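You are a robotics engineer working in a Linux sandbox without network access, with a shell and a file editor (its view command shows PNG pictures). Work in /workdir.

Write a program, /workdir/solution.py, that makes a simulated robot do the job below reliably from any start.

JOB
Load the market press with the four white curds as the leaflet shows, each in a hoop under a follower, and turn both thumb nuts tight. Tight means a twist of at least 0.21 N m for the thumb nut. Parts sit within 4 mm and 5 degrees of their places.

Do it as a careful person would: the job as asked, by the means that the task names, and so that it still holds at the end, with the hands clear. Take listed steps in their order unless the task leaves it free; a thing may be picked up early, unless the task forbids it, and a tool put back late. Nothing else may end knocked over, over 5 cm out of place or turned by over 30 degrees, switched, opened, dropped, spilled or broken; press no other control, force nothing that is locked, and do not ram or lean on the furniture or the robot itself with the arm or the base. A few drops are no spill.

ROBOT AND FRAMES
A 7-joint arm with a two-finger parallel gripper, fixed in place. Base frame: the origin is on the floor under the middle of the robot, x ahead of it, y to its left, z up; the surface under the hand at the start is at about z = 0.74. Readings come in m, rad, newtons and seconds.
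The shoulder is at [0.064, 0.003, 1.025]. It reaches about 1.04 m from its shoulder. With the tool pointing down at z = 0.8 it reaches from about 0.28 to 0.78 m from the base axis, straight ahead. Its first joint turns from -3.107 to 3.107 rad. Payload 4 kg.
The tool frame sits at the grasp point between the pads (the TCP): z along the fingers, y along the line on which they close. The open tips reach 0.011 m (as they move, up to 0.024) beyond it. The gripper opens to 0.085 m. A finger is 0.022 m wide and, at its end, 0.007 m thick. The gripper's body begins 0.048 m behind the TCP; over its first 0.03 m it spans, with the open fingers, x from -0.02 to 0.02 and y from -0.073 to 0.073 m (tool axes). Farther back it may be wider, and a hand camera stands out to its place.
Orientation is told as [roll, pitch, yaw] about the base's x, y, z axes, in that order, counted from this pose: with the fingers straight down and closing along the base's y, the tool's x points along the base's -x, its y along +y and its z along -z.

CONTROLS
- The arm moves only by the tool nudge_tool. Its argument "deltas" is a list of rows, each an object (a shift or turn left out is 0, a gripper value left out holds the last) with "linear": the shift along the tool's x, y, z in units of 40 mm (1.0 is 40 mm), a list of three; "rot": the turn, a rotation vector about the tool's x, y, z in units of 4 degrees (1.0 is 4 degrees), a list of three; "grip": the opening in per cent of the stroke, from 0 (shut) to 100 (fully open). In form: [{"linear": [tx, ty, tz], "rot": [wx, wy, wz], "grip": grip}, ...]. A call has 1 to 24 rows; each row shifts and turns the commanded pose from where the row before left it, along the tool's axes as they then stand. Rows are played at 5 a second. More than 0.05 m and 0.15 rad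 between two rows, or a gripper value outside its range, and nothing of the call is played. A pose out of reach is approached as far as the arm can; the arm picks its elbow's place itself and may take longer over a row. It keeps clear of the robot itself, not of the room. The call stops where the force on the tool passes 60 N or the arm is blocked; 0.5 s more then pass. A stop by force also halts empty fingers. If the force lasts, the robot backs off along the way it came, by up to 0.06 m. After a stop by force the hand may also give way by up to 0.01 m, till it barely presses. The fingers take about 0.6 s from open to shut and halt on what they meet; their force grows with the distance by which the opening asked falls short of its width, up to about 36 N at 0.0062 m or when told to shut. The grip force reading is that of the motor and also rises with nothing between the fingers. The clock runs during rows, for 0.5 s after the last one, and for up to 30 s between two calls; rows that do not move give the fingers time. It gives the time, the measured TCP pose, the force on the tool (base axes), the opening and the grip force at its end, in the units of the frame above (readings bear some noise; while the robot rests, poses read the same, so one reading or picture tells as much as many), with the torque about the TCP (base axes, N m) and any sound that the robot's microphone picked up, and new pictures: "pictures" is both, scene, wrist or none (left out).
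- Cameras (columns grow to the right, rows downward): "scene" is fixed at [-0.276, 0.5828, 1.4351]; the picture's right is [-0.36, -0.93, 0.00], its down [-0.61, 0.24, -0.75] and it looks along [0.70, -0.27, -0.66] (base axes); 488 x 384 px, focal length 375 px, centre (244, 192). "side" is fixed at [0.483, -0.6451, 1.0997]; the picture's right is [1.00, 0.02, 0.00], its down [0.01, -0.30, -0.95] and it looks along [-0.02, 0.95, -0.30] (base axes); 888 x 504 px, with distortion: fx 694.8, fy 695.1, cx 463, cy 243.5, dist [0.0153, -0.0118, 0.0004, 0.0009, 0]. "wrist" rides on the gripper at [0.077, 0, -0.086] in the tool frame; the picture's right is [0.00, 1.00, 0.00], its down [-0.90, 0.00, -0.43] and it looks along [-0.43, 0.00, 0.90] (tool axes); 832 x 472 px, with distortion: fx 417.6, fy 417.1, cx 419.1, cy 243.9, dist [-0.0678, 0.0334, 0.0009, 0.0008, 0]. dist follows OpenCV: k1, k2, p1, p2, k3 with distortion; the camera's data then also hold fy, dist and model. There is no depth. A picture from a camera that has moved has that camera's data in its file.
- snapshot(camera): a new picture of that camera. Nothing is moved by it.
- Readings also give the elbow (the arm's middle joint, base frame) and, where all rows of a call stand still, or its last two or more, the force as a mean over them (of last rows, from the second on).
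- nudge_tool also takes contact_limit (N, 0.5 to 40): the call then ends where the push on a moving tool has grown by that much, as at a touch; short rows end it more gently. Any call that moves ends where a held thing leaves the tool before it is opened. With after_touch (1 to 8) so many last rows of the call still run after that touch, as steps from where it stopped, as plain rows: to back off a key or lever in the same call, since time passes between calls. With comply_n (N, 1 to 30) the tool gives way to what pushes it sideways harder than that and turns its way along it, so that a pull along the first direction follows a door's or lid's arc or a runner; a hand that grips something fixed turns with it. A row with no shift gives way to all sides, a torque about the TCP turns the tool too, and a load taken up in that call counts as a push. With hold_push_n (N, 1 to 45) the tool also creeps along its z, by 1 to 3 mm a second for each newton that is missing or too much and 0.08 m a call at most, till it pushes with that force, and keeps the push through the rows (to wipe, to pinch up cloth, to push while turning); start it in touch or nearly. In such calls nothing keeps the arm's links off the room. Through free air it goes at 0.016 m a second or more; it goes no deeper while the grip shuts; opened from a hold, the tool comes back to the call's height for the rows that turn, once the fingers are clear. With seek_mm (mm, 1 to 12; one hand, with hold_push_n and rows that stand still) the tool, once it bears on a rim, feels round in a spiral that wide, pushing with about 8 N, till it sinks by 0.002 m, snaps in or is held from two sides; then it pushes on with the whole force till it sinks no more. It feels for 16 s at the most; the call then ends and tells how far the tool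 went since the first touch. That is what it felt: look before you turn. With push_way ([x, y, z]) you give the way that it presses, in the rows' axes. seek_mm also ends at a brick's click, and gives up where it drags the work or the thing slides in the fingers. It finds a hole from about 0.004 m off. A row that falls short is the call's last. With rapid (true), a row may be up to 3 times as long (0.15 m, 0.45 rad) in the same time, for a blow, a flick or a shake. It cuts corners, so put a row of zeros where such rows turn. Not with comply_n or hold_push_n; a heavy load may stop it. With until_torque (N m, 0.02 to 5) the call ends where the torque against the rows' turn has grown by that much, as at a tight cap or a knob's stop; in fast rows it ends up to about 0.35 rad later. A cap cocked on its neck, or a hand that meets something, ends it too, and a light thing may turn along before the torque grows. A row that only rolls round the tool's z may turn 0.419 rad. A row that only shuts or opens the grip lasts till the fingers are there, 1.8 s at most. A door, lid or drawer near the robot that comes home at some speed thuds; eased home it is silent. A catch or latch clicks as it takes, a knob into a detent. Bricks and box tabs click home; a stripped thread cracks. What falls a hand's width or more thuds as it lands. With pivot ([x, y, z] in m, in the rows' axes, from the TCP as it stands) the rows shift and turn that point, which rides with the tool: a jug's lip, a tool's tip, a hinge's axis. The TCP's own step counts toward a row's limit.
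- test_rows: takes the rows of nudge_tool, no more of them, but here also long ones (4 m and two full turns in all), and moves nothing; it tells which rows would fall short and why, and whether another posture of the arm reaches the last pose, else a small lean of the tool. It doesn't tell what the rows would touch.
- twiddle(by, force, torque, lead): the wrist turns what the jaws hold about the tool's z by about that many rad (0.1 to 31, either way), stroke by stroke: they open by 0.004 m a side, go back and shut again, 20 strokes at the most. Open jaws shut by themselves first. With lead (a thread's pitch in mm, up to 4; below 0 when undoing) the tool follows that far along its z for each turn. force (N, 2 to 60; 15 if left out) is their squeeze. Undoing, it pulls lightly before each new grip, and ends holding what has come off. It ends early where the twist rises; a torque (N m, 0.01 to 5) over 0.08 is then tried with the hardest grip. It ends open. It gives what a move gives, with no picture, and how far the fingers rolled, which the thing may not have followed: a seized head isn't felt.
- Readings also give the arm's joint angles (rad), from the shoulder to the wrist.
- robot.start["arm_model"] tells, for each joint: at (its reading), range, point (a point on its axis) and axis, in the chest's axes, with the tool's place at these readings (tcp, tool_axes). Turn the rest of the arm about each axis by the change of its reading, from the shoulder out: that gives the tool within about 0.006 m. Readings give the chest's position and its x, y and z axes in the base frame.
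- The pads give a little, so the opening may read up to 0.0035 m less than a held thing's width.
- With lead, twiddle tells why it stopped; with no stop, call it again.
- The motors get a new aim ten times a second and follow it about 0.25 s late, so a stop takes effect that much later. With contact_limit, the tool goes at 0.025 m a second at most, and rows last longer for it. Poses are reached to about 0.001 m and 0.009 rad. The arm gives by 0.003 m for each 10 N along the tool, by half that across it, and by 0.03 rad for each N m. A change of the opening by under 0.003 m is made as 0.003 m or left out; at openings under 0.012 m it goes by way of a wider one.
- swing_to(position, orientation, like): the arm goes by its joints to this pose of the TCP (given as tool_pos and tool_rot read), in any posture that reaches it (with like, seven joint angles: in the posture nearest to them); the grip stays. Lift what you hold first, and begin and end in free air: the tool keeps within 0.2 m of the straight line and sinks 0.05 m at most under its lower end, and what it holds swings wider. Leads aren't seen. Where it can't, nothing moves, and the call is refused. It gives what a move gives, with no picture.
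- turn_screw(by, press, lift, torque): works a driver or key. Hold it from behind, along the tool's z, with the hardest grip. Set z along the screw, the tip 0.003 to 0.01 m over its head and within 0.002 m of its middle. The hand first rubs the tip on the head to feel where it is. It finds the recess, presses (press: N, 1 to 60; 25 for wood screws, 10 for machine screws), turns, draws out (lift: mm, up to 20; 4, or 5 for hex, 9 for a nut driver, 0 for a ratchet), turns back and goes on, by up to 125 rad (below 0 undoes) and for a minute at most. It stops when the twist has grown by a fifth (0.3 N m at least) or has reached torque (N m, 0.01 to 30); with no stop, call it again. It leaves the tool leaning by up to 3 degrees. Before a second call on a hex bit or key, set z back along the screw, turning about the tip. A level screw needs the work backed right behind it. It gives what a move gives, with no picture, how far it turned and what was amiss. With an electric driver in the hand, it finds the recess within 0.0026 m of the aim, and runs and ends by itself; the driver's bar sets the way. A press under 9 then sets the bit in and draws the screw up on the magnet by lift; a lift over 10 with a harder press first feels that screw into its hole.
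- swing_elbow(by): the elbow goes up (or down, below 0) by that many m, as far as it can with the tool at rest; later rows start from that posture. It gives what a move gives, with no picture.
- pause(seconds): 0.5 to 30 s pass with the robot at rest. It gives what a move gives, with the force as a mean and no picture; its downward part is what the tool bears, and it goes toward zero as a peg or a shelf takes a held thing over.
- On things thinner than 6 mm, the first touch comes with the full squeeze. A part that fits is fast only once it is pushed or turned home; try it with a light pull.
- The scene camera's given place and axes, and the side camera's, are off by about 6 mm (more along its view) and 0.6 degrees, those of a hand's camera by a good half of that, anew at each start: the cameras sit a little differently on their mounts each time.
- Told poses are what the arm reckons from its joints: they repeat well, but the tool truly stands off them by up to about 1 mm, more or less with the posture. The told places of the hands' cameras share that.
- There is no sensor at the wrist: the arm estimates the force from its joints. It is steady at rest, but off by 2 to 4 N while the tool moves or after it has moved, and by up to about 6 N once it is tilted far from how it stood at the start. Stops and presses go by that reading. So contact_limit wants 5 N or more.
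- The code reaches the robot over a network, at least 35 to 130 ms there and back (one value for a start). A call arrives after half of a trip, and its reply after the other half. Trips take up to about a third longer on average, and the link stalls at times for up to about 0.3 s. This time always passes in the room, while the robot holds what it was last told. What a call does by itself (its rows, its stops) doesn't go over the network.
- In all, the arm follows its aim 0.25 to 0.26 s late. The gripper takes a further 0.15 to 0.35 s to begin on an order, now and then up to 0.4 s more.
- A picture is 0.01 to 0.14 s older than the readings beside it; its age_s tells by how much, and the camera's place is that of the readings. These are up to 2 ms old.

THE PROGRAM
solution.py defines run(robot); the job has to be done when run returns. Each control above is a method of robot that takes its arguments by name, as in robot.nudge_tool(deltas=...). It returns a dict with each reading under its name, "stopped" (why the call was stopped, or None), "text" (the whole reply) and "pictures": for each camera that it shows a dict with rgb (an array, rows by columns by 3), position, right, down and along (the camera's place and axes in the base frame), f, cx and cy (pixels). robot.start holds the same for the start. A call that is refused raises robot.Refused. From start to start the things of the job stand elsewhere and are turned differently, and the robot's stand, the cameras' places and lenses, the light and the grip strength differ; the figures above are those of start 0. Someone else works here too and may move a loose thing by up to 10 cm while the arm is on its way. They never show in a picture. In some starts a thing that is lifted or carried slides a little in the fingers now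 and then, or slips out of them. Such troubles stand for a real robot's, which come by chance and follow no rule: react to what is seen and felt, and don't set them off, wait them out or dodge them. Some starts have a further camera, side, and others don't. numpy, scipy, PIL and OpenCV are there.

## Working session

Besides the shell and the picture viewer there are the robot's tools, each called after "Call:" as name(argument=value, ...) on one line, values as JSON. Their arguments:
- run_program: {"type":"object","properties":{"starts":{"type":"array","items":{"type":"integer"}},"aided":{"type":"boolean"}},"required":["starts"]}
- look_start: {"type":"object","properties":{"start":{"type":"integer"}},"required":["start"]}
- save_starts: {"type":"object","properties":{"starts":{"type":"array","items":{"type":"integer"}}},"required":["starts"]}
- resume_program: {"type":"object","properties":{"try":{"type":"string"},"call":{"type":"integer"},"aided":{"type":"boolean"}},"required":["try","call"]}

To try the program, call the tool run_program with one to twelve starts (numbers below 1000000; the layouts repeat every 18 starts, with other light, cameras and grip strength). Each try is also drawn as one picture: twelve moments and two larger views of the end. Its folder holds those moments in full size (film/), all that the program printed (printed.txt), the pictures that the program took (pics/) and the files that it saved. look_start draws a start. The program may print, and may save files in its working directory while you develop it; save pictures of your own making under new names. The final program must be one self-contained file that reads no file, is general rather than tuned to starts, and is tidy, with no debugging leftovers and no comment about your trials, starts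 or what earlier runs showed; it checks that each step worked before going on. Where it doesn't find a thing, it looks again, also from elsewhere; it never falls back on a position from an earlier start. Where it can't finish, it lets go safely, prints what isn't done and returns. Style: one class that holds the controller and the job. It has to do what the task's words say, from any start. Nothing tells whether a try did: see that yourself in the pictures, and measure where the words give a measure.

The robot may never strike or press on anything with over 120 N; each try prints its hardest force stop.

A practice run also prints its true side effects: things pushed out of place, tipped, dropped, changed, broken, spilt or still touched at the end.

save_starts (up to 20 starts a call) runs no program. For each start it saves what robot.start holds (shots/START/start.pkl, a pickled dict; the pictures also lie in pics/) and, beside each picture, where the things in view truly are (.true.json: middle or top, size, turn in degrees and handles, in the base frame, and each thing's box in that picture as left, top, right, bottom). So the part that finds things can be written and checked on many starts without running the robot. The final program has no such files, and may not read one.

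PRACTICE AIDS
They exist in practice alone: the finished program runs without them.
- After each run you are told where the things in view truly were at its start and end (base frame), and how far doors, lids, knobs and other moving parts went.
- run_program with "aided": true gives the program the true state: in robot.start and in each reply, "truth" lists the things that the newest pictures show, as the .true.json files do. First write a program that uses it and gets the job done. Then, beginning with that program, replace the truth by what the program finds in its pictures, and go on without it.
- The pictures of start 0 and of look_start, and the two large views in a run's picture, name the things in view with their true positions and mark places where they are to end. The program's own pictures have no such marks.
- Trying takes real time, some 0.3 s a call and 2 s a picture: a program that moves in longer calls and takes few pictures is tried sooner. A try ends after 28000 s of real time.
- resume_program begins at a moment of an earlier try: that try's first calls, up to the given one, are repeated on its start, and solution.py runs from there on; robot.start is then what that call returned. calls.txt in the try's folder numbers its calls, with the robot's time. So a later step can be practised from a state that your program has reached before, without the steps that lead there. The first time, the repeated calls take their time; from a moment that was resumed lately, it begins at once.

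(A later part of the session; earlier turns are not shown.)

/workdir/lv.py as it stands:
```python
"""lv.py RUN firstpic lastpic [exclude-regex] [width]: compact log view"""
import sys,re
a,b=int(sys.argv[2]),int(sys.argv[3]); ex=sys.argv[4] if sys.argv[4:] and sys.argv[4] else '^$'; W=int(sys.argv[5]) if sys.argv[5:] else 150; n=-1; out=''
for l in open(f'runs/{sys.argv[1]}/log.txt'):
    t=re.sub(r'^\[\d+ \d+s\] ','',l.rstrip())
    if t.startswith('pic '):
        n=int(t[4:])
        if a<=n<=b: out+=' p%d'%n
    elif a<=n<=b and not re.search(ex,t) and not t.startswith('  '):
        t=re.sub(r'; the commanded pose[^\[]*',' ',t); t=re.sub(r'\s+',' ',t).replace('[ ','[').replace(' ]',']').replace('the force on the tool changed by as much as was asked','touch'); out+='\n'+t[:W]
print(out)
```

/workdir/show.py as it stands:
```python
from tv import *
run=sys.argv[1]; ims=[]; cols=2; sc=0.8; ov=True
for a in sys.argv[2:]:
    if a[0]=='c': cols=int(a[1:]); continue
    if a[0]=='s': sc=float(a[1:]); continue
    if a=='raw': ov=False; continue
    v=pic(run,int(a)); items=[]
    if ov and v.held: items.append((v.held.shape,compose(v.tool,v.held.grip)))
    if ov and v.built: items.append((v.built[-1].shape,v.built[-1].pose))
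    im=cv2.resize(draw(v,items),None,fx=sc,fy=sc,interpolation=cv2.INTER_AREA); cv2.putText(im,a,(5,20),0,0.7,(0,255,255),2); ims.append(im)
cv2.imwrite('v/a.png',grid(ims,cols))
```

```bash
cd /workdir && head -c 600 shots/3/pics/*wrist.true.json; echo; for s in 5 7 8 16; do echo "start $s"; grep "placed\|lowered" runs/018_start$s/log.txt | sed 's/^\[[0-9]* [0-9]*s\] //; s/  */ /g; s/\[ /\[/g' | awk '/lowered/{split($0,a,"]"); l=a[1]; sub(/lowered (True|False) /,"",l)} /placed/{split($0,a,"]"); p=a[1]; sub(/placed /,"",p); printf "%s]>%s] ", l, p}'; echo; done
```

```text
{"time_s": 0.0, "things": [{"name": "press stand", "centre": [0.461, -0.074, 0.85], "size": [0.28, 0.13, 0.22], "yaw": -61.0, "tilt": 0, "foot_top_z": [0.74, 0.96], "box": [-12, 131, 210, 336]}, {"name": "drain plank", "centre": [0.544, -0.401, 0.76], "size": [0.23, 0.056, 0.02], "yaw": -176.0, "tilt": 0, "foot_top_z": [0.75, 0.77]}, {"name": "cheese hoop", "centre": [0.519, 0.349, 0.777], "size": [0.056, 0.056, 0.054], "yaw": -147.0, "tilt": 0, "foot_top_z": [0.75, 0.804], "box": [435, 268, 491, 338]}, {"name": "white curd", "centre": [0.313, -0.277, 0.769], "size": [0.046, 0.046, 0.038], "ya
start 5
[-0.5 -1.6 -0.2]>[-1.2 -1.4 -0.4] [0.3 -0.4 0.7]>[-1. 0.1 -0.2] [0.7 0.7 0.1]>[0.4 -0. -0.5] [0.2 0.2 0.1]>[-0.4 0.4 0.7] [0.7 0.1 0.3]>[-0. 0.1 1.2] [0.7 0.3 -0.1]>[0.4 0.5 0.2] [0.7 -0.2 0.2]>[0.2 -0. -0.2] [1.8 -0.7 -0.2]>[1. -0.5 -0.5] [0.8 0.1 -0.7]>[0.5 -0.2 -1.2] [1. 0.3 -0.7]>[0.3 0.3 -0.7] [0.8 0.3 -0.1]>[0.4 0.5 1.3] [0.9 0. 0. ]>[-0.1 0.2 0.8] [1. 0.4 0.5]>[-0.3 -0.1 -0.2] [0.8 -0. 0.4]>[-0.9 0.2 -0.7] [1.4 -0.1 -0.4]>[1.4 -0.2 -0.2] [0.8 -0.5 0.4]>[-0.4 -0.5 -1.1] [0.7 -0.2 -0. ]>[-0.3 -0.6 -0.9] 
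start 7
[2.4 -0.2 -0.4]>[1.7 -0.2 0. ] [1. 0.3 0.1]>[0. -0. -0.] [0.9 0.4 0.1]>[-0.3 0.2 -0.1] [1.1 0.1 -0.2]>[0.5 0.1 0.8] [0.1 0. -0.5]>[-0.1 -0.1 1.7] [0.5 1. -0.2]>[0.6 1.4 0.5] [0.8 0.1 -0.6]>[0.4 0.7 0.3] [2.3 0.3 0.2]>[1.4 -0.4 -0.6] [0.6 0.5 0.3]>[-0.2 0.1 0.2] [0.4 0.5 -0.2]>[-0.8 0.3 -0.9] [1. 0.8 -0.2]>[0.3 1.1 1.1] [0.9 0.5 -0. ]>[0.5 -0.1 0.9] [0.9 0.8 -0.1]>[0.4 0.3 -0.5] [0.7 0.4 -0.5]>[0.4 -0.1 -0.2] [1.3 0.7 -0.6]>[1.3 0.1 -0.3] [0.3 -0.2 -1.4]>[-0.9 -0.3 -0.9] [0.7 -0.1 -0.7]>[-0.2 -0.4 -1.9] 
start 8
[2.2 1.1 -0.7]>[2.1 -0.2 -0.4] [-0.3 0.7 -0.3]>[-0.2 0.3 -0.7] [-0.2 1.1 0.6]>[0.6 0.4 -0.7] [-0. 0.3 -0.7]>[-0.2 -0.3 1.1] [0.7 1. 0.1]>[-0.4 1.1 0.8] [-0.4 0.9 -0.5]>[0.2 0.3 0.2] [-0.5 1.2 -0.7]>[-0.5 0.6 -0.1] [0.7 -0.1 0.8]>[0.6 -0.6 -0.1] [-0.2 1.1 -0.5]>[-0.8 0.3 -1.3] [-0.2 1.1 -0.4]>[-0.4 0.2 -0.8] [0.1 0.9 -0.8]>[-0. -0.9 0.7] [-0.2 0.4 0.1]>[-0.6 -0.1 1.7] [0.2 1.2 0.3]>[0.1 0.1 -0. ] [0.8 0.9 0.1]>[0.6 0. -0.2] [0.2 0.9 -0.2]>[-0. -0.1 0.3] [-0.5 0.8 0.2]>[-0.7 -0.3 -1. ] [-0.4 0.7 0.2]>[-0.2 -0.4 -1.3] 
start 16
]>[0.2 -0.8 0.3] [-2.4 -2.1 2.1]>[-1.6 -1.8 -0.5] [-1. 0.1 -0.6]>[-0.2 -0.5 -1.2] [-0.7 -0.2 -0.2]>[0. -0.1 -0.6] [-1.5 -0.2 -0.6]>[-0.2 0.3 1.4] [-1.5 -0.3 -0.4]>[-0.4 -0.2 1.1] [-0.7 0.1 0.3]>[1.2 -0.4 0.1] [-1.2 -0.2 0.1]>[0.1 -0. 0.6] [-2.4 0.7 0.7]>[-1.1 0.6 -0.4] [-0.9 -0.6 0. ]>[0.2 -0.4 -1. ] [-0.8 0.4 -0.4]>[0.4 0.4 0.2] [0. -0.4 0. ]>[0.7 0.3 0.7] [-0.8 -0.3 -0.1]>[-0.3 1.7 1.2] [-2.1 0.1 -0.1]>[-1. -0.1 0.2] [-0.9 -0.2 0.1]>[-0.3 0.2 0. ] [-0.9 -1. -0.1]>[0.7 -1. -0.5] [-1.1 0.1 0. ]>[-0.8 0.4 -1.4] [-0.3 0.1 -0.8]>[0.1 0.2 -1.2] 
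```

```bash
cd /workdir && python3 lv.py 018_start8 97 106 "^in hand|^error" 170; python3 lv.py 018_start8 150 160 "^in hand|^error" 170; python3 show.py 018_start8 raw 100 101 102 152 153 155 c3 s0.62
```

```text
 p97
seen thumb nut [104 549 760] t0 1.01; thumb nut [115 489 760] t0 1.00; plank [811 37 757] t0 0.94; hoop [151 601 777] t0 0.89; follower [149 444 765] t0 0.87; hoop [265 6 p98 p99
seen plank [811 37 757] t0 0.80
grasp plank 2.36 0.05 0.08 [0.027 0.736 0.778 0.801 -0.073 -0.075] [0.023 0. 0.021] [0. 0. 0.]
grip 0.08 0.0799 0.1 p100
close [0.3 -0.3 0.2] [-0. 0. 0.] 0.91 1.0 p101
between [-0.6 0.8 -0.1] [0.1 0. -0.] 0.5
grip 0.044 0.0511 25.6
grip 0.08 0.0799 0.1
MISHAP the fingers did not shut on the plank p102 p103
seen plank [816 34 757] t0 0.80
grasp plank 2.43 0.05 0.08 [0.041 0.755 0.774 0.785 0.197 -0.197] [0.003 0. 0.018] [0. 0.279 0.]
grip 0.08 0.0805 0.1 p104
close [0.4 -0.1 -0.] [0. -0. 0.] 0.86 1.0 p105
between [0.3 0.2 -0.2] [-0.1 0.2 -0.] 0.94
grip 0.044 0.056 43.6 p106
shut [-0.6 0.2 0.6] [0.4 -0.4 0.] 0.94
 p150
placed [-0. -0.9 0.7] [-1.1 0.8 -0.] 0.99
==== step 11 real 1040 p151 p152
seen curd [703 247 766] t20 0.84
grasp curd 0.92 0.0149 0.07 [0.367 0.69 0.786 0.458 0.036 -0.086] [0.006 0. 0.02] [0. 0.436 0.]
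grip 0.07 0.07 0.0 p153
close [0.1 0.3 -0.4] [0.9 4.4 -1.4] 0.85 0.88
grasp curd 1.04 0.0102 0.07 [0.369 0.691 0.785 0.109 -0.064 -0.061] [0.006 0. 0.02] [0. 0.436 0.]
grip 0.07 0.07 0.0 p154
close [0.4 -1.5 -5.1] [3.5 -8.7 1.] 0.81 0.79
grasp curd 0.76 0.01 0.07 [0.368 0.689 0.781 -0.054 -0.127 -0.072] [0.004 0. 0.02] [0. 0.279 0.]
grip 0.07 0.07 0.0 p155
close [-1.3 -2. -0.5] [-8.4 2. 1.] 0.86 0.9
MISHAP the curd could not be made out p156 p157
seen curd [703 246 765] t19 0.89
grasp curd 0.92 0.0155 0.07 [0.366 0.69 0.786 0.462 0.054 -0.082] [0.006 0. 0.02] [0. 0.436 0.]
grip 0.07 0.07 0.0 p158
close [0.5 0.1 -0.2] [-1. 2.5 -0.4] 0.87 0.89 p159
between [0.6 -0.1 0.5] [-0.2 -0.2 0.1] 0.75
grip 0.0415 0.0419 1.3
settled 0.0419 2.0 p160
shut [-0.3 0.2 0.7] [-0.8 -0.3 0.] 0.86
```

View /workdir/v/a.png

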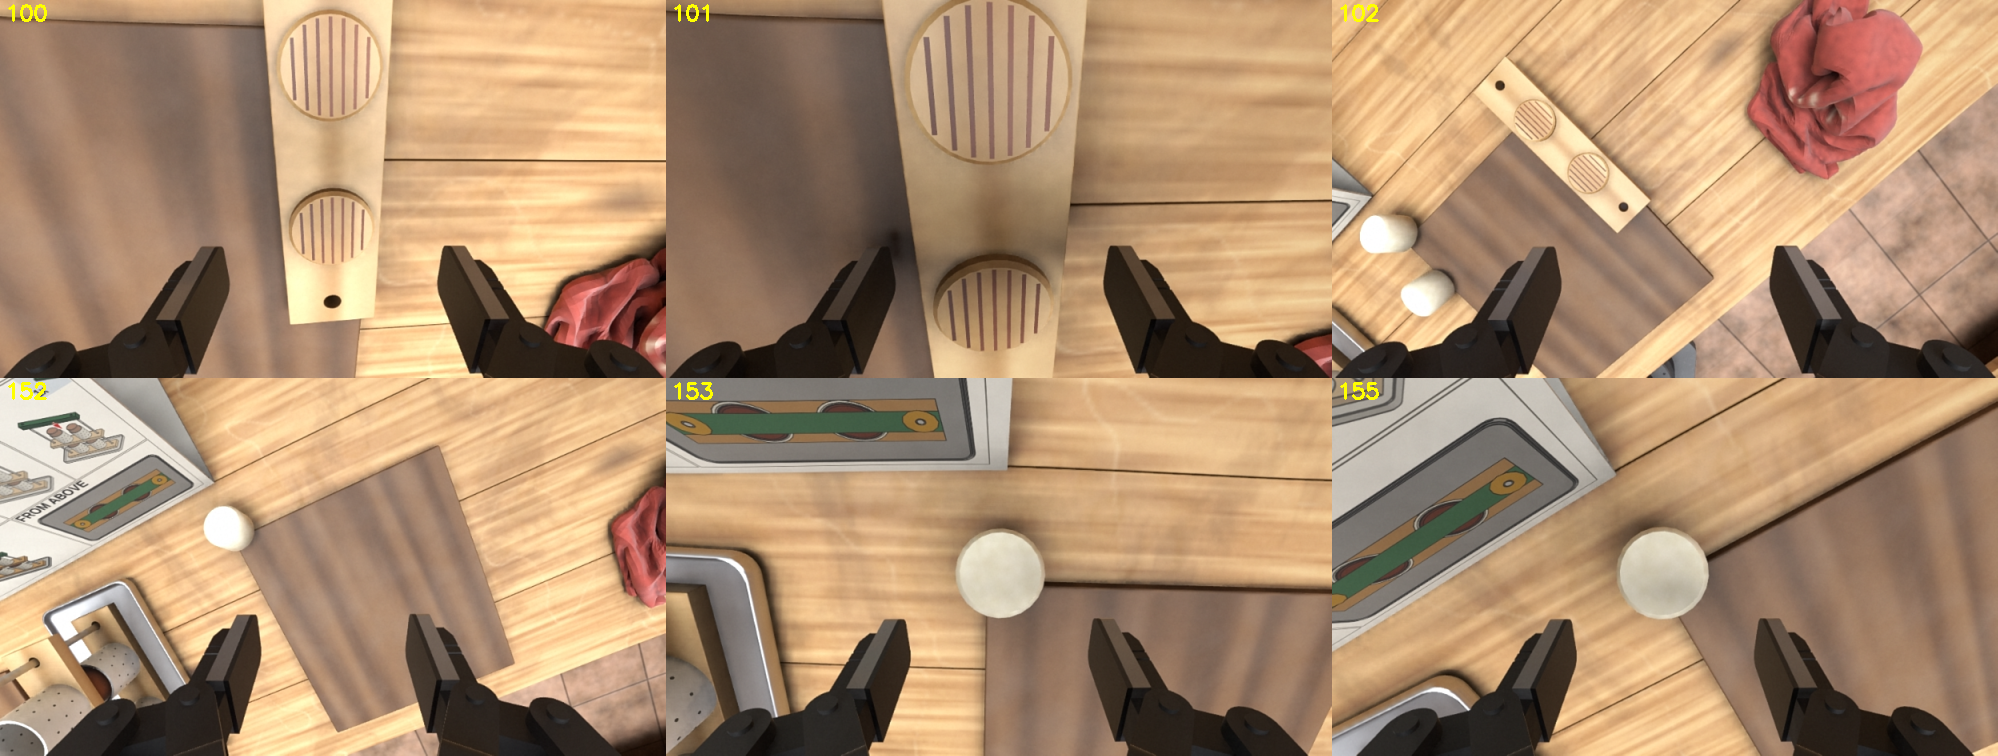

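```bash
cd /workdir && ls && wc -l src/* && cat build.py && cat src/00_head* src/10_geom* src/20_view*
```

```text
base.py
build.py
cal0.py
crop.py
dev.py
e_curd.py
e_grip.py
e_mix.py
e_nut.py
e_nut2.py
e_nut3.py
e_rep.py
gather.py
lg.py
lv.py
meas.py
pics
runs
shots
show.py
solution.py
src
start0
t_a.py
t_ang.py
t_ba.py
t_ba2.py
t_c2.py
t_cal.py
t_cr.py
t_cu.py
t_cu2.py
t_dent.py
t_fit.py
t_fl.py
t_geom.py
t_id.py
t_ih.py
t_nut.py
t_pl.py
t_plan.py
t_re.py
t_scan.py
t_st.py
t_st2.py
t_st3.py
t_tr.py
truth.py
tv.py
v
vis.py
   21 src/00_head.py
  123 src/10_geom.py
  176 src/20_view.py
  167 src/30_shapes.py
  294 src/40_fit.py
  154 src/50_plan.py
  548 src/60_job.py
 1483 total
"""build.py final | dev [state.pkl] [experiment.py]"""
import sys,glob,base64,re
src=''.join(open(f).read() for f in sorted(glob.glob('src/*.py')))
if sys.argv[1]=='final':
    src=''.join(l for l in src.splitlines(True) if not l.rstrip().endswith('#D'))
else:
    src+=open('dev.py').read(); st=None
    for a in sys.argv[2:]:
        if a.endswith('.pkl'): 
            import pickle,os,cv2
            d=pickle.load(open(a,'rb')); d['overview']=[]
            for n in range(8):
                f=os.path.dirname(a)+'/pic_%03d.pkl'%n; p=pickle.load(open(f,'rb')); p.pop('state'); p.pop('truth')
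                p['png']=cv2.imencode('.jpg',cv2.imdecode(p['png'],1),[cv2.IMWRITE_JPEG_QUALITY,60])[1]; d['overview'].append(p)
            st=base64.b64encode(pickle.dumps(d))
        else: src+=open(a).read()
    src+='\nSTATE=%r\n'%st
open('solution.py','w').write(src); compile(src,'solution.py','exec'); print(len(src.splitlines()),'lines')
"""Loads the market press as its leaflet shows and tightens both thumb nuts.

All lengths are in metres and all angles in radians. A pose is a pair (position, rotation matrix).
"""
import itertools
from types import SimpleNamespace as Record

import cv2
import numpy as np
from scipy.optimize import least_squares
from scipy.spatial.transform import Rotation

UP = np.array([0.0, 0.0, 1.0])
TOOL_DOWN = np.diag([-1.0, 1.0, -1.0])
STROKE = 0.085
CAMERA_PLACE, CAMERA_PITCH = np.array([0.0768, 0.0, -0.087]), np.radians(25.5)
SAFE_HEIGHT = 1.04
NUT_HOLD, NUT_OPEN = 0.018, 0.044
SWEEP = 4.0
FIRM = 25.0


# ---------------------------------------------------------------- geometry

def spin(vector):
    """Rotation matrix of a rotation vector."""
    return cv2.Rodrigues(np.asarray(vector, float))[0]


def spin_of(matrix):
    """Rotation vector of a rotation matrix."""
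    return Rotation.from_matrix(matrix).as_rotvec()


def unit(vectors):
    return vectors / np.maximum(np.linalg.norm(vectors, axis=-1, keepdims=True), 1e-12)


def wrap(angle):
    return (angle + np.pi) % (2 * np.pi) - np.pi


def turn_between(a, b):
    """Rotation vector of the shortest turn from direction a to direction b."""
    axis = np.cross(a, b)
    return unit(axis) * np.arctan2(np.linalg.norm(axis), np.dot(a, b))


def tilt_of(rot):
    return np.arccos(np.clip(rot[2, 2], -1, 1))


def apart(a, b):
    """The distance and the angle between two poses."""
    return np.linalg.norm(a[0] - b[0]), np.linalg.norm(spin_of(a[1] @ b[1].T))


def compose(a, b):
    return a[0] + a[1] @ b[0], a[1] @ b[1]


def invert(pose):
    return -pose[1].T @ pose[0], pose[1].T


def shifted(pose, by):
    return pose[0] + by, pose[1]


def carry(pose, points):
    """Points of the pose's own frame in the outer frame."""
    return points @ pose[1].T + pose[0]


def straight(start, end, step=0.04, turn=0.13):
    """Evenly spaced poses that lead from start to end."""
    vector = spin_of(end[1] @ start[1].T)
    count = int(max(np.linalg.norm(end[0] - start[0]) / step, np.linalg.norm(vector) / turn)) + 1
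    return [(start[0] + share * (end[0] - start[0]), spin(share * vector) @ start[1])
            for share in np.arange(1, count + 1) / count]


# ---------------------------------------------------------------- the arm

def measure_arm(start):
    """Shoulder, link lengths and joint ranges from the robot's own model."""
    model = start["arm_model"]
    points = np.array(model["point"])
    shoulder = np.r_[points[0, :2], points[1, 2]]
    return Record(shoulder=shoulder + start["chest position"], range=np.array(model["range"]),
                  upper=np.linalg.norm(points[3] - shoulder), fore=np.linalg.norm(points[5] - points[3]),
                  hand=np.linalg.norm(model["tcp"] - points[5]))


def posture(arm, pose):
    """Joint angles with the elbow up, or None if the pose is beyond the arm's length."""
    wrist = pose[0] - arm.hand * pose[1][:, 2] - arm.shoulder
    span = np.linalg.norm(wrist)
    if not abs(arm.upper - arm.fore) < span < arm.upper + arm.fore:
        return None
    heading = np.arctan2(wrist[1], wrist[0])
    elbow = np.arccos((span ** 2 - arm.upper ** 2 - arm.fore ** 2) / (2 * arm.upper * arm.fore))
    lift = np.arccos(wrist[2] / span) - np.arctan2(arm.fore * np.sin(elbow), arm.upper + arm.fore * np.cos(elbow))
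    rest = spin([0, -lift - elbow, 0]) @ spin(-heading * UP) @ pose[1]
    twist = np.arctan2(rest[1, 2], rest[0, 2])
    bend = np.arccos(np.clip(rest[2, 2], -1, 1))
    roll = np.arctan2(rest[2, 1], -rest[2, 0])
    return np.array([heading, lift, 0.0, elbow, -twist, bend, wrap(np.pi - roll)])


def leeway(arm, pose):
    """How far the joints stay from their ends and from awkward postures; below 0 the pose is unfit."""
    q = posture(arm, pose)
    if q is None:
        return -1.0
    return min(max(q[3] - 0.3, (q[3] - 0.14) / 5), arm.range[3, 1] - 0.03 - q[3], 1.3 - abs(q[4]), q[5] - 0.1,
               arm.range[5, 1] - 0.08 - q[5], (arm.range[6, 1] - 0.3 - abs(q[6])) / 2)


def to_polar(arm, pose):
    """Heading, radius, height, the hand's yaw against the heading, and its lean in the heading's axes."""
    x, y = (pose[0] - arm.shoulder)[:2]
    heading = np.arctan2(y, x)
    local = spin(-heading * UP) @ pose[1]
    lean = turn_between(-UP, local[:, 2])
    level = spin(-lean) @ local
    return np.array([heading, np.hypot(x, y), pose[0][2], np.arctan2(level[1, 0], level[0, 0]), *lean[:2]])


def from_polar(arm, polar):
    heading, radius, height, yaw, lean_x, lean_y = polar
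    about = spin(heading * UP)
    place = np.r_[arm.shoulder[:2], height] + radius * about[:, 0]
    return place, about @ spin([lean_x, lean_y, 0]) @ spin((yaw + np.pi) * UP) @ TOOL_DOWN


def arc(arm, start, end):
    """Poses from start to end round the robot, with the last joint kept off its ends."""
    a, b = to_polar(arm, start), to_polar(arm, end)
    length = np.hypot(max(a[1], b[1]) * (b[0] - a[0]), np.linalg.norm(b[1:3] - a[1:3]))
    angle = np.hypot(b[0] - a[0] + b[3] - a[3], np.linalg.norm(b[4:] - a[4:])) + 0.5 * abs(b[0] - a[0])
    count = int(max(length / 0.04, angle / 0.13)) + 1
    return [from_polar(arm, a + (b - a) * share) for share in np.arange(1, count + 1) / count]


# ---------------------------------------------------------------- the hand

def fingertip(gap):
    """How far the fingertips reach beyond the tool point at this opening."""
    return np.sqrt(0.05715 ** 2 - (gap / 2 - 0.0053) ** 2) - 0.0324


def hand_boxes(gap):
    """The hand as boxes (lowest corner, highest corner) in the tool frame; the first six are the fingers."""
    tip, half = fingertip(gap), gap / 2
    finger = [(0.011, half + 0.008, tip - 0.012, tip), (0.011, half + 0.015, tip - 0.04, tip - 0.007),
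              (0.018, half + 0.028, tip - 0.065, tip - 0.033)]
    boxes = [[(-x, half, back), (x, y, front)] for x, y, back, front in finger]
    boxes += [[(-x, -y, back), (x, -half, front)] for x, y, back, front in finger]
    boxes += [[(-0.020, -0.073, -0.090), (0.020, 0.073, -0.048)],
              [(-0.040, -0.022, -0.300), (0.040, 0.022, -0.085)],
              [(-0.031, -0.038, -0.300), (0.031, 0.038, -0.085)],
              [(0.030, -0.014, -0.125), (0.100, 0.014, -0.078)],
              [(0.030, -0.048, -0.165), (0.083, 0.048, -0.130)],
              [(-0.054, -0.015, -0.122), (-0.030, 0.015, -0.072)]]
    return np.array(boxes)


def corners(box):
    return np.array(list(itertools.product(*np.transpose(box))))


# ---------------------------------------------------------------- pictures

def make_view(picture, gap, camera):
    """A hand-camera picture with its lens, its pose, the tool's pose, and the pixels that the fingers leave free."""
    axes = np.array([picture["right"], picture["down"], picture["along"]]).T
    told = np.array(picture["position"], float), Rotation.from_matrix(axes).as_matrix()
    mount = CAMERA_PLACE, spin([0, -CAMERA_PITCH, 0]) @ spin(np.pi / 2 * UP)
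    view = Record(told=told, pose=compose(told, camera.correction), tool=compose(told, invert(mount)),
                  rgb=np.asarray(picture["rgb"], np.uint8), maps={}, table=camera.table,
                  focal=np.array([picture["f"], picture.get("fy", picture["f"])]),
                  centre=np.array([picture["cx"], picture["cy"]]),
                  dist=np.array(picture.get("dist", np.zeros(5)), float))
    view.smooth = cv2.GaussianBlur(view.rgb.astype(np.float32), (0, 0), 0.8)
    hidden = np.zeros(view.rgb.shape[:2], np.uint8)
    for box in hand_boxes(gap)[:6]:
        cv2.fillConvexPoly(hidden, outline(view, carry(view.tool, corners(box))), 1)
    hidden = cv2.dilate(hidden, np.ones((camera.margin, camera.margin), np.uint8))
    hidden[:2] = hidden[-2:] = hidden[:, :2] = hidden[:, -2:] = 1
    view.free, view.cover = (1 - hidden).astype(np.float32), np.zeros(hidden.shape, np.float32)
    return view


def covered(view, things):
    """The view with, for each pixel, the height of the highest of these things that shows there."""
    cover = np.zeros_like(view.cover)
    pieces = [carry(thing.pose, piece) for thing in things for piece in thing.shape.pieces]
    for piece in sorted(pieces, key=lambda piece: piece[:, 2].max()):
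        if ((piece - view.pose[0]) @ view.pose[1][:, 2]).min() > 0.02:
            cv2.fillConvexPoly(cover, outline(view, piece), float(piece[:, 2].max()))
    return Record(**{**vars(view), "cover": cv2.dilate(cover, np.ones((5, 5), np.uint8))})


def outline(view, points):
    return cv2.convexHull(project(view, points).astype(np.int32))


def project(view, points):
    """Pixels of points."""
    local = (points - view.pose[0]) @ view.pose[1]
    depth = np.maximum(local[..., 2], 0.005)
    x, y = local[..., 0] / depth, local[..., 1] / depth
    square = x * x + y * y
    k1, k2, p1, p2, k3 = view.dist
    gain = 1 + square * (k1 + square * (k2 + square * k3))
    bent = np.stack([x * gain + 2 * p1 * x * y + p2 * (square + 2 * x * x),
                     y * gain + 2 * p2 * x * y + p1 * (square + 2 * y * y)], axis=-1)
    return np.clip(bent * view.focal + view.centre, -9000, 9000)


def sight_lines(view, pixels):
    """Directions of pixels in the camera's axes, at depth 1."""
    matrix = np.array([[view.focal[0], 0, view.centre[0]], [0, view.focal[1], view.centre[1]], [0, 0, 1]])
    flat = cv2.undistortPoints(np.asarray(pixels, float).reshape(-1, 1, 2), matrix, view.dist)[:, 0]
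    return np.c_[flat, np.ones(len(flat))]


def on_level(view, pixels, height):
    """Where the pixels' lines of sight meet a level plane."""
    lines = sight_lines(view, pixels) @ view.pose[1].T
    return view.pose[0] + lines * ((height - view.pose[0][2]) / lines[:, 2:])


def sample(image, pixels):
    """The image at a rows x columns x 2 array of pixels; 0 outside it."""
    return cv2.remap(image, pixels.astype(np.float32), None, cv2.INTER_LINEAR)


def table_colour(views):
    """The median colour of the wooden table top, by which light and colour cast are judged."""
    pixels = np.concatenate([view.smooth[::4, ::4].reshape(-1, 3) for view in views]) + 1
    warm, yellow = np.log(pixels[:, 0] / pixels[:, 1]), np.log(pixels[:, 1] / pixels[:, 2])
    wood = pixels[(warm > 0.1) & (warm < 0.45) & (yellow > warm + 0.02) & (yellow < 0.6) & (pixels[:, 1] > 60)]
    return np.median(wood, axis=0)


def colour_map(view, colour):
    """For each pixel, how much it looks like this colour, from 0 to 1."""
    if not view.maps:
        def above(values, edge, soft=0.04):
            return np.clip(0.5 + (values - edge) / (2 * soft), 0, 1)

        level = np.log((cv2.GaussianBlur(view.smooth, (0, 0), 0.8) + 4) / (view.table + 4).astype(np.float32))
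        light = level[..., 1]
        warm, yellow = level[..., 0] - light + 0.26, light - level[..., 2] + 0.36
        clipped = above(view.smooth[..., 0], 248, 5)
        glare = above(view.smooth[..., 1], 244, 5)
        grey = above(-warm, -0.13) * above(warm, -0.12) * above(light, -0.95, 0.15) * above(yellow, -0.15)
        view.maps.update({
            "wood": above(yellow, 0.3) * above(warm, 0.08) * above(-warm, -0.45) * above(light, -0.45, 0.1),
            "board": above(-yellow, -0.27) * above(warm, 0.1),
            "white": grey * above(0.25 * warm - yellow, 0.08 * clipped - 0.24),
            "red": above(warm - 0.6 * yellow, 0.215, 0.035) * above(warm - yellow, 0.12) * above(-light, -0.1, 0.1),
            "green": above(-warm, 0.13) * above(yellow, 0.02),
            "brass": np.maximum(above(yellow - warm, 0.3, 0.08) * above(yellow, 0.45, 0.08) * above(warm, -0.08), glare)})
    return view.maps[colour]


def shared_features(views):
    """Features that show in two views: the views' numbers and the two lines of sight."""
    sift, found = cv2.SIFT_create(2000, contrastThreshold=0.012), []
    for view in views:
        keys, looks = sift.detectAndCompute(cv2.cvtColor(view.rgb, cv2.COLOR_RGB2GRAY),
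                                            cv2.erode(view.free.astype(np.uint8), np.ones((11, 11), np.uint8)))
        found.append((unit(sight_lines(view, np.array([key.pt for key in keys]) - 0.25)), looks))
    pairs = [(i, j, found[i][0][best.queryIdx], found[j][0][best.trainIdx])
             for i, j in itertools.combinations(range(len(views)), 2)
             for best, second in cv2.BFMatcher().knnMatch(found[i][1], found[j][1], k=2)
             if best.distance < 0.8 * second.distance]
    return map(np.array, zip(*pairs))


def camera_correction(views):
    """How the camera truly sits against its told pose.

    The lines of sight to a shared feature have to meet, and those to the wood grain have to meet
    on the table. Each view may also be off a little by itself.
    """
    first, second, lines_a, lines_b = shared_features(views)
    places, axes = (np.array([view.told[k] for view in views]) for k in (0, 1))

    def meeting(change):
        own = change[6:].reshape(-1, 6)
        origin = places + axes @ change[:3] + own[:, :3]
        turned = Rotation.from_rotvec(own[:, 3:]).as_matrix() @ axes @ spin(change[3:6])
        a, b = np.einsum("nij,nj->ni", turned[first], lines_a), np.einsum("nij,nj->ni", turned[second], lines_b)
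        base, normal = origin[second] - origin[first], np.cross(a, b)
        across_a, across_b, sine = np.cross(base, a), np.cross(base, b), np.linalg.norm(normal, axis=1) + 1e-9
        miss = (normal * base).sum(axis=1) / np.hypot(*np.linalg.norm([across_a, across_b], axis=2))
        drop = (across_b * normal).sum(axis=1) / sine ** 2 * a[:, 2]
        return miss * views[0].focal[0], origin[first, 2] + drop, sine * views[0].focal[0] / (np.abs(drop) + 0.01) / 1.4

    def misses(change):
        miss, height, gain = meeting(change)
        return np.r_[miss[kept], ((height - TABLE) * gain)[on_table], 0.6 * change / spread]

    change = np.zeros(6 + 6 * len(views))
    for pixels, search, freedom in ((5.0, None, 0.1), (1.5, None, 0.1), (0.8, 0.016, 0.3), (0.6, 0.003, 1), (0.3, 0.0, 1)):
        spread = freedom * np.r_[[0.01] * 3, [0.05] * 3, ([0.0004] * 3 + [0.001] * 3) * len(views)]
        miss, height, _ = meeting(change)
        kept = (np.abs(miss) < 4 * pixels) & (np.abs(height - TABLE - 0.1) < 0.2)
        on_table = np.zeros(len(kept), bool)
        if search is not None:
            levels = TABLE + np.linspace(-search, search, 33)[:, None]
            crowd, below = ((np.abs(height[kept] - levels + step) < 0.003).sum(axis=1) for step in (0, BOARD - TABLE))
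            on_table = kept & (np.abs(height - levels[np.argmax(crowd - 2 * below)]) < 0.003)
        change = least_squares(misses, change, loss="soft_l1" if search else "cauchy", f_scale=pixels,
                               x_scale=spread, max_nfev=10).x
    return change[:3], spin(change[3:6])
```

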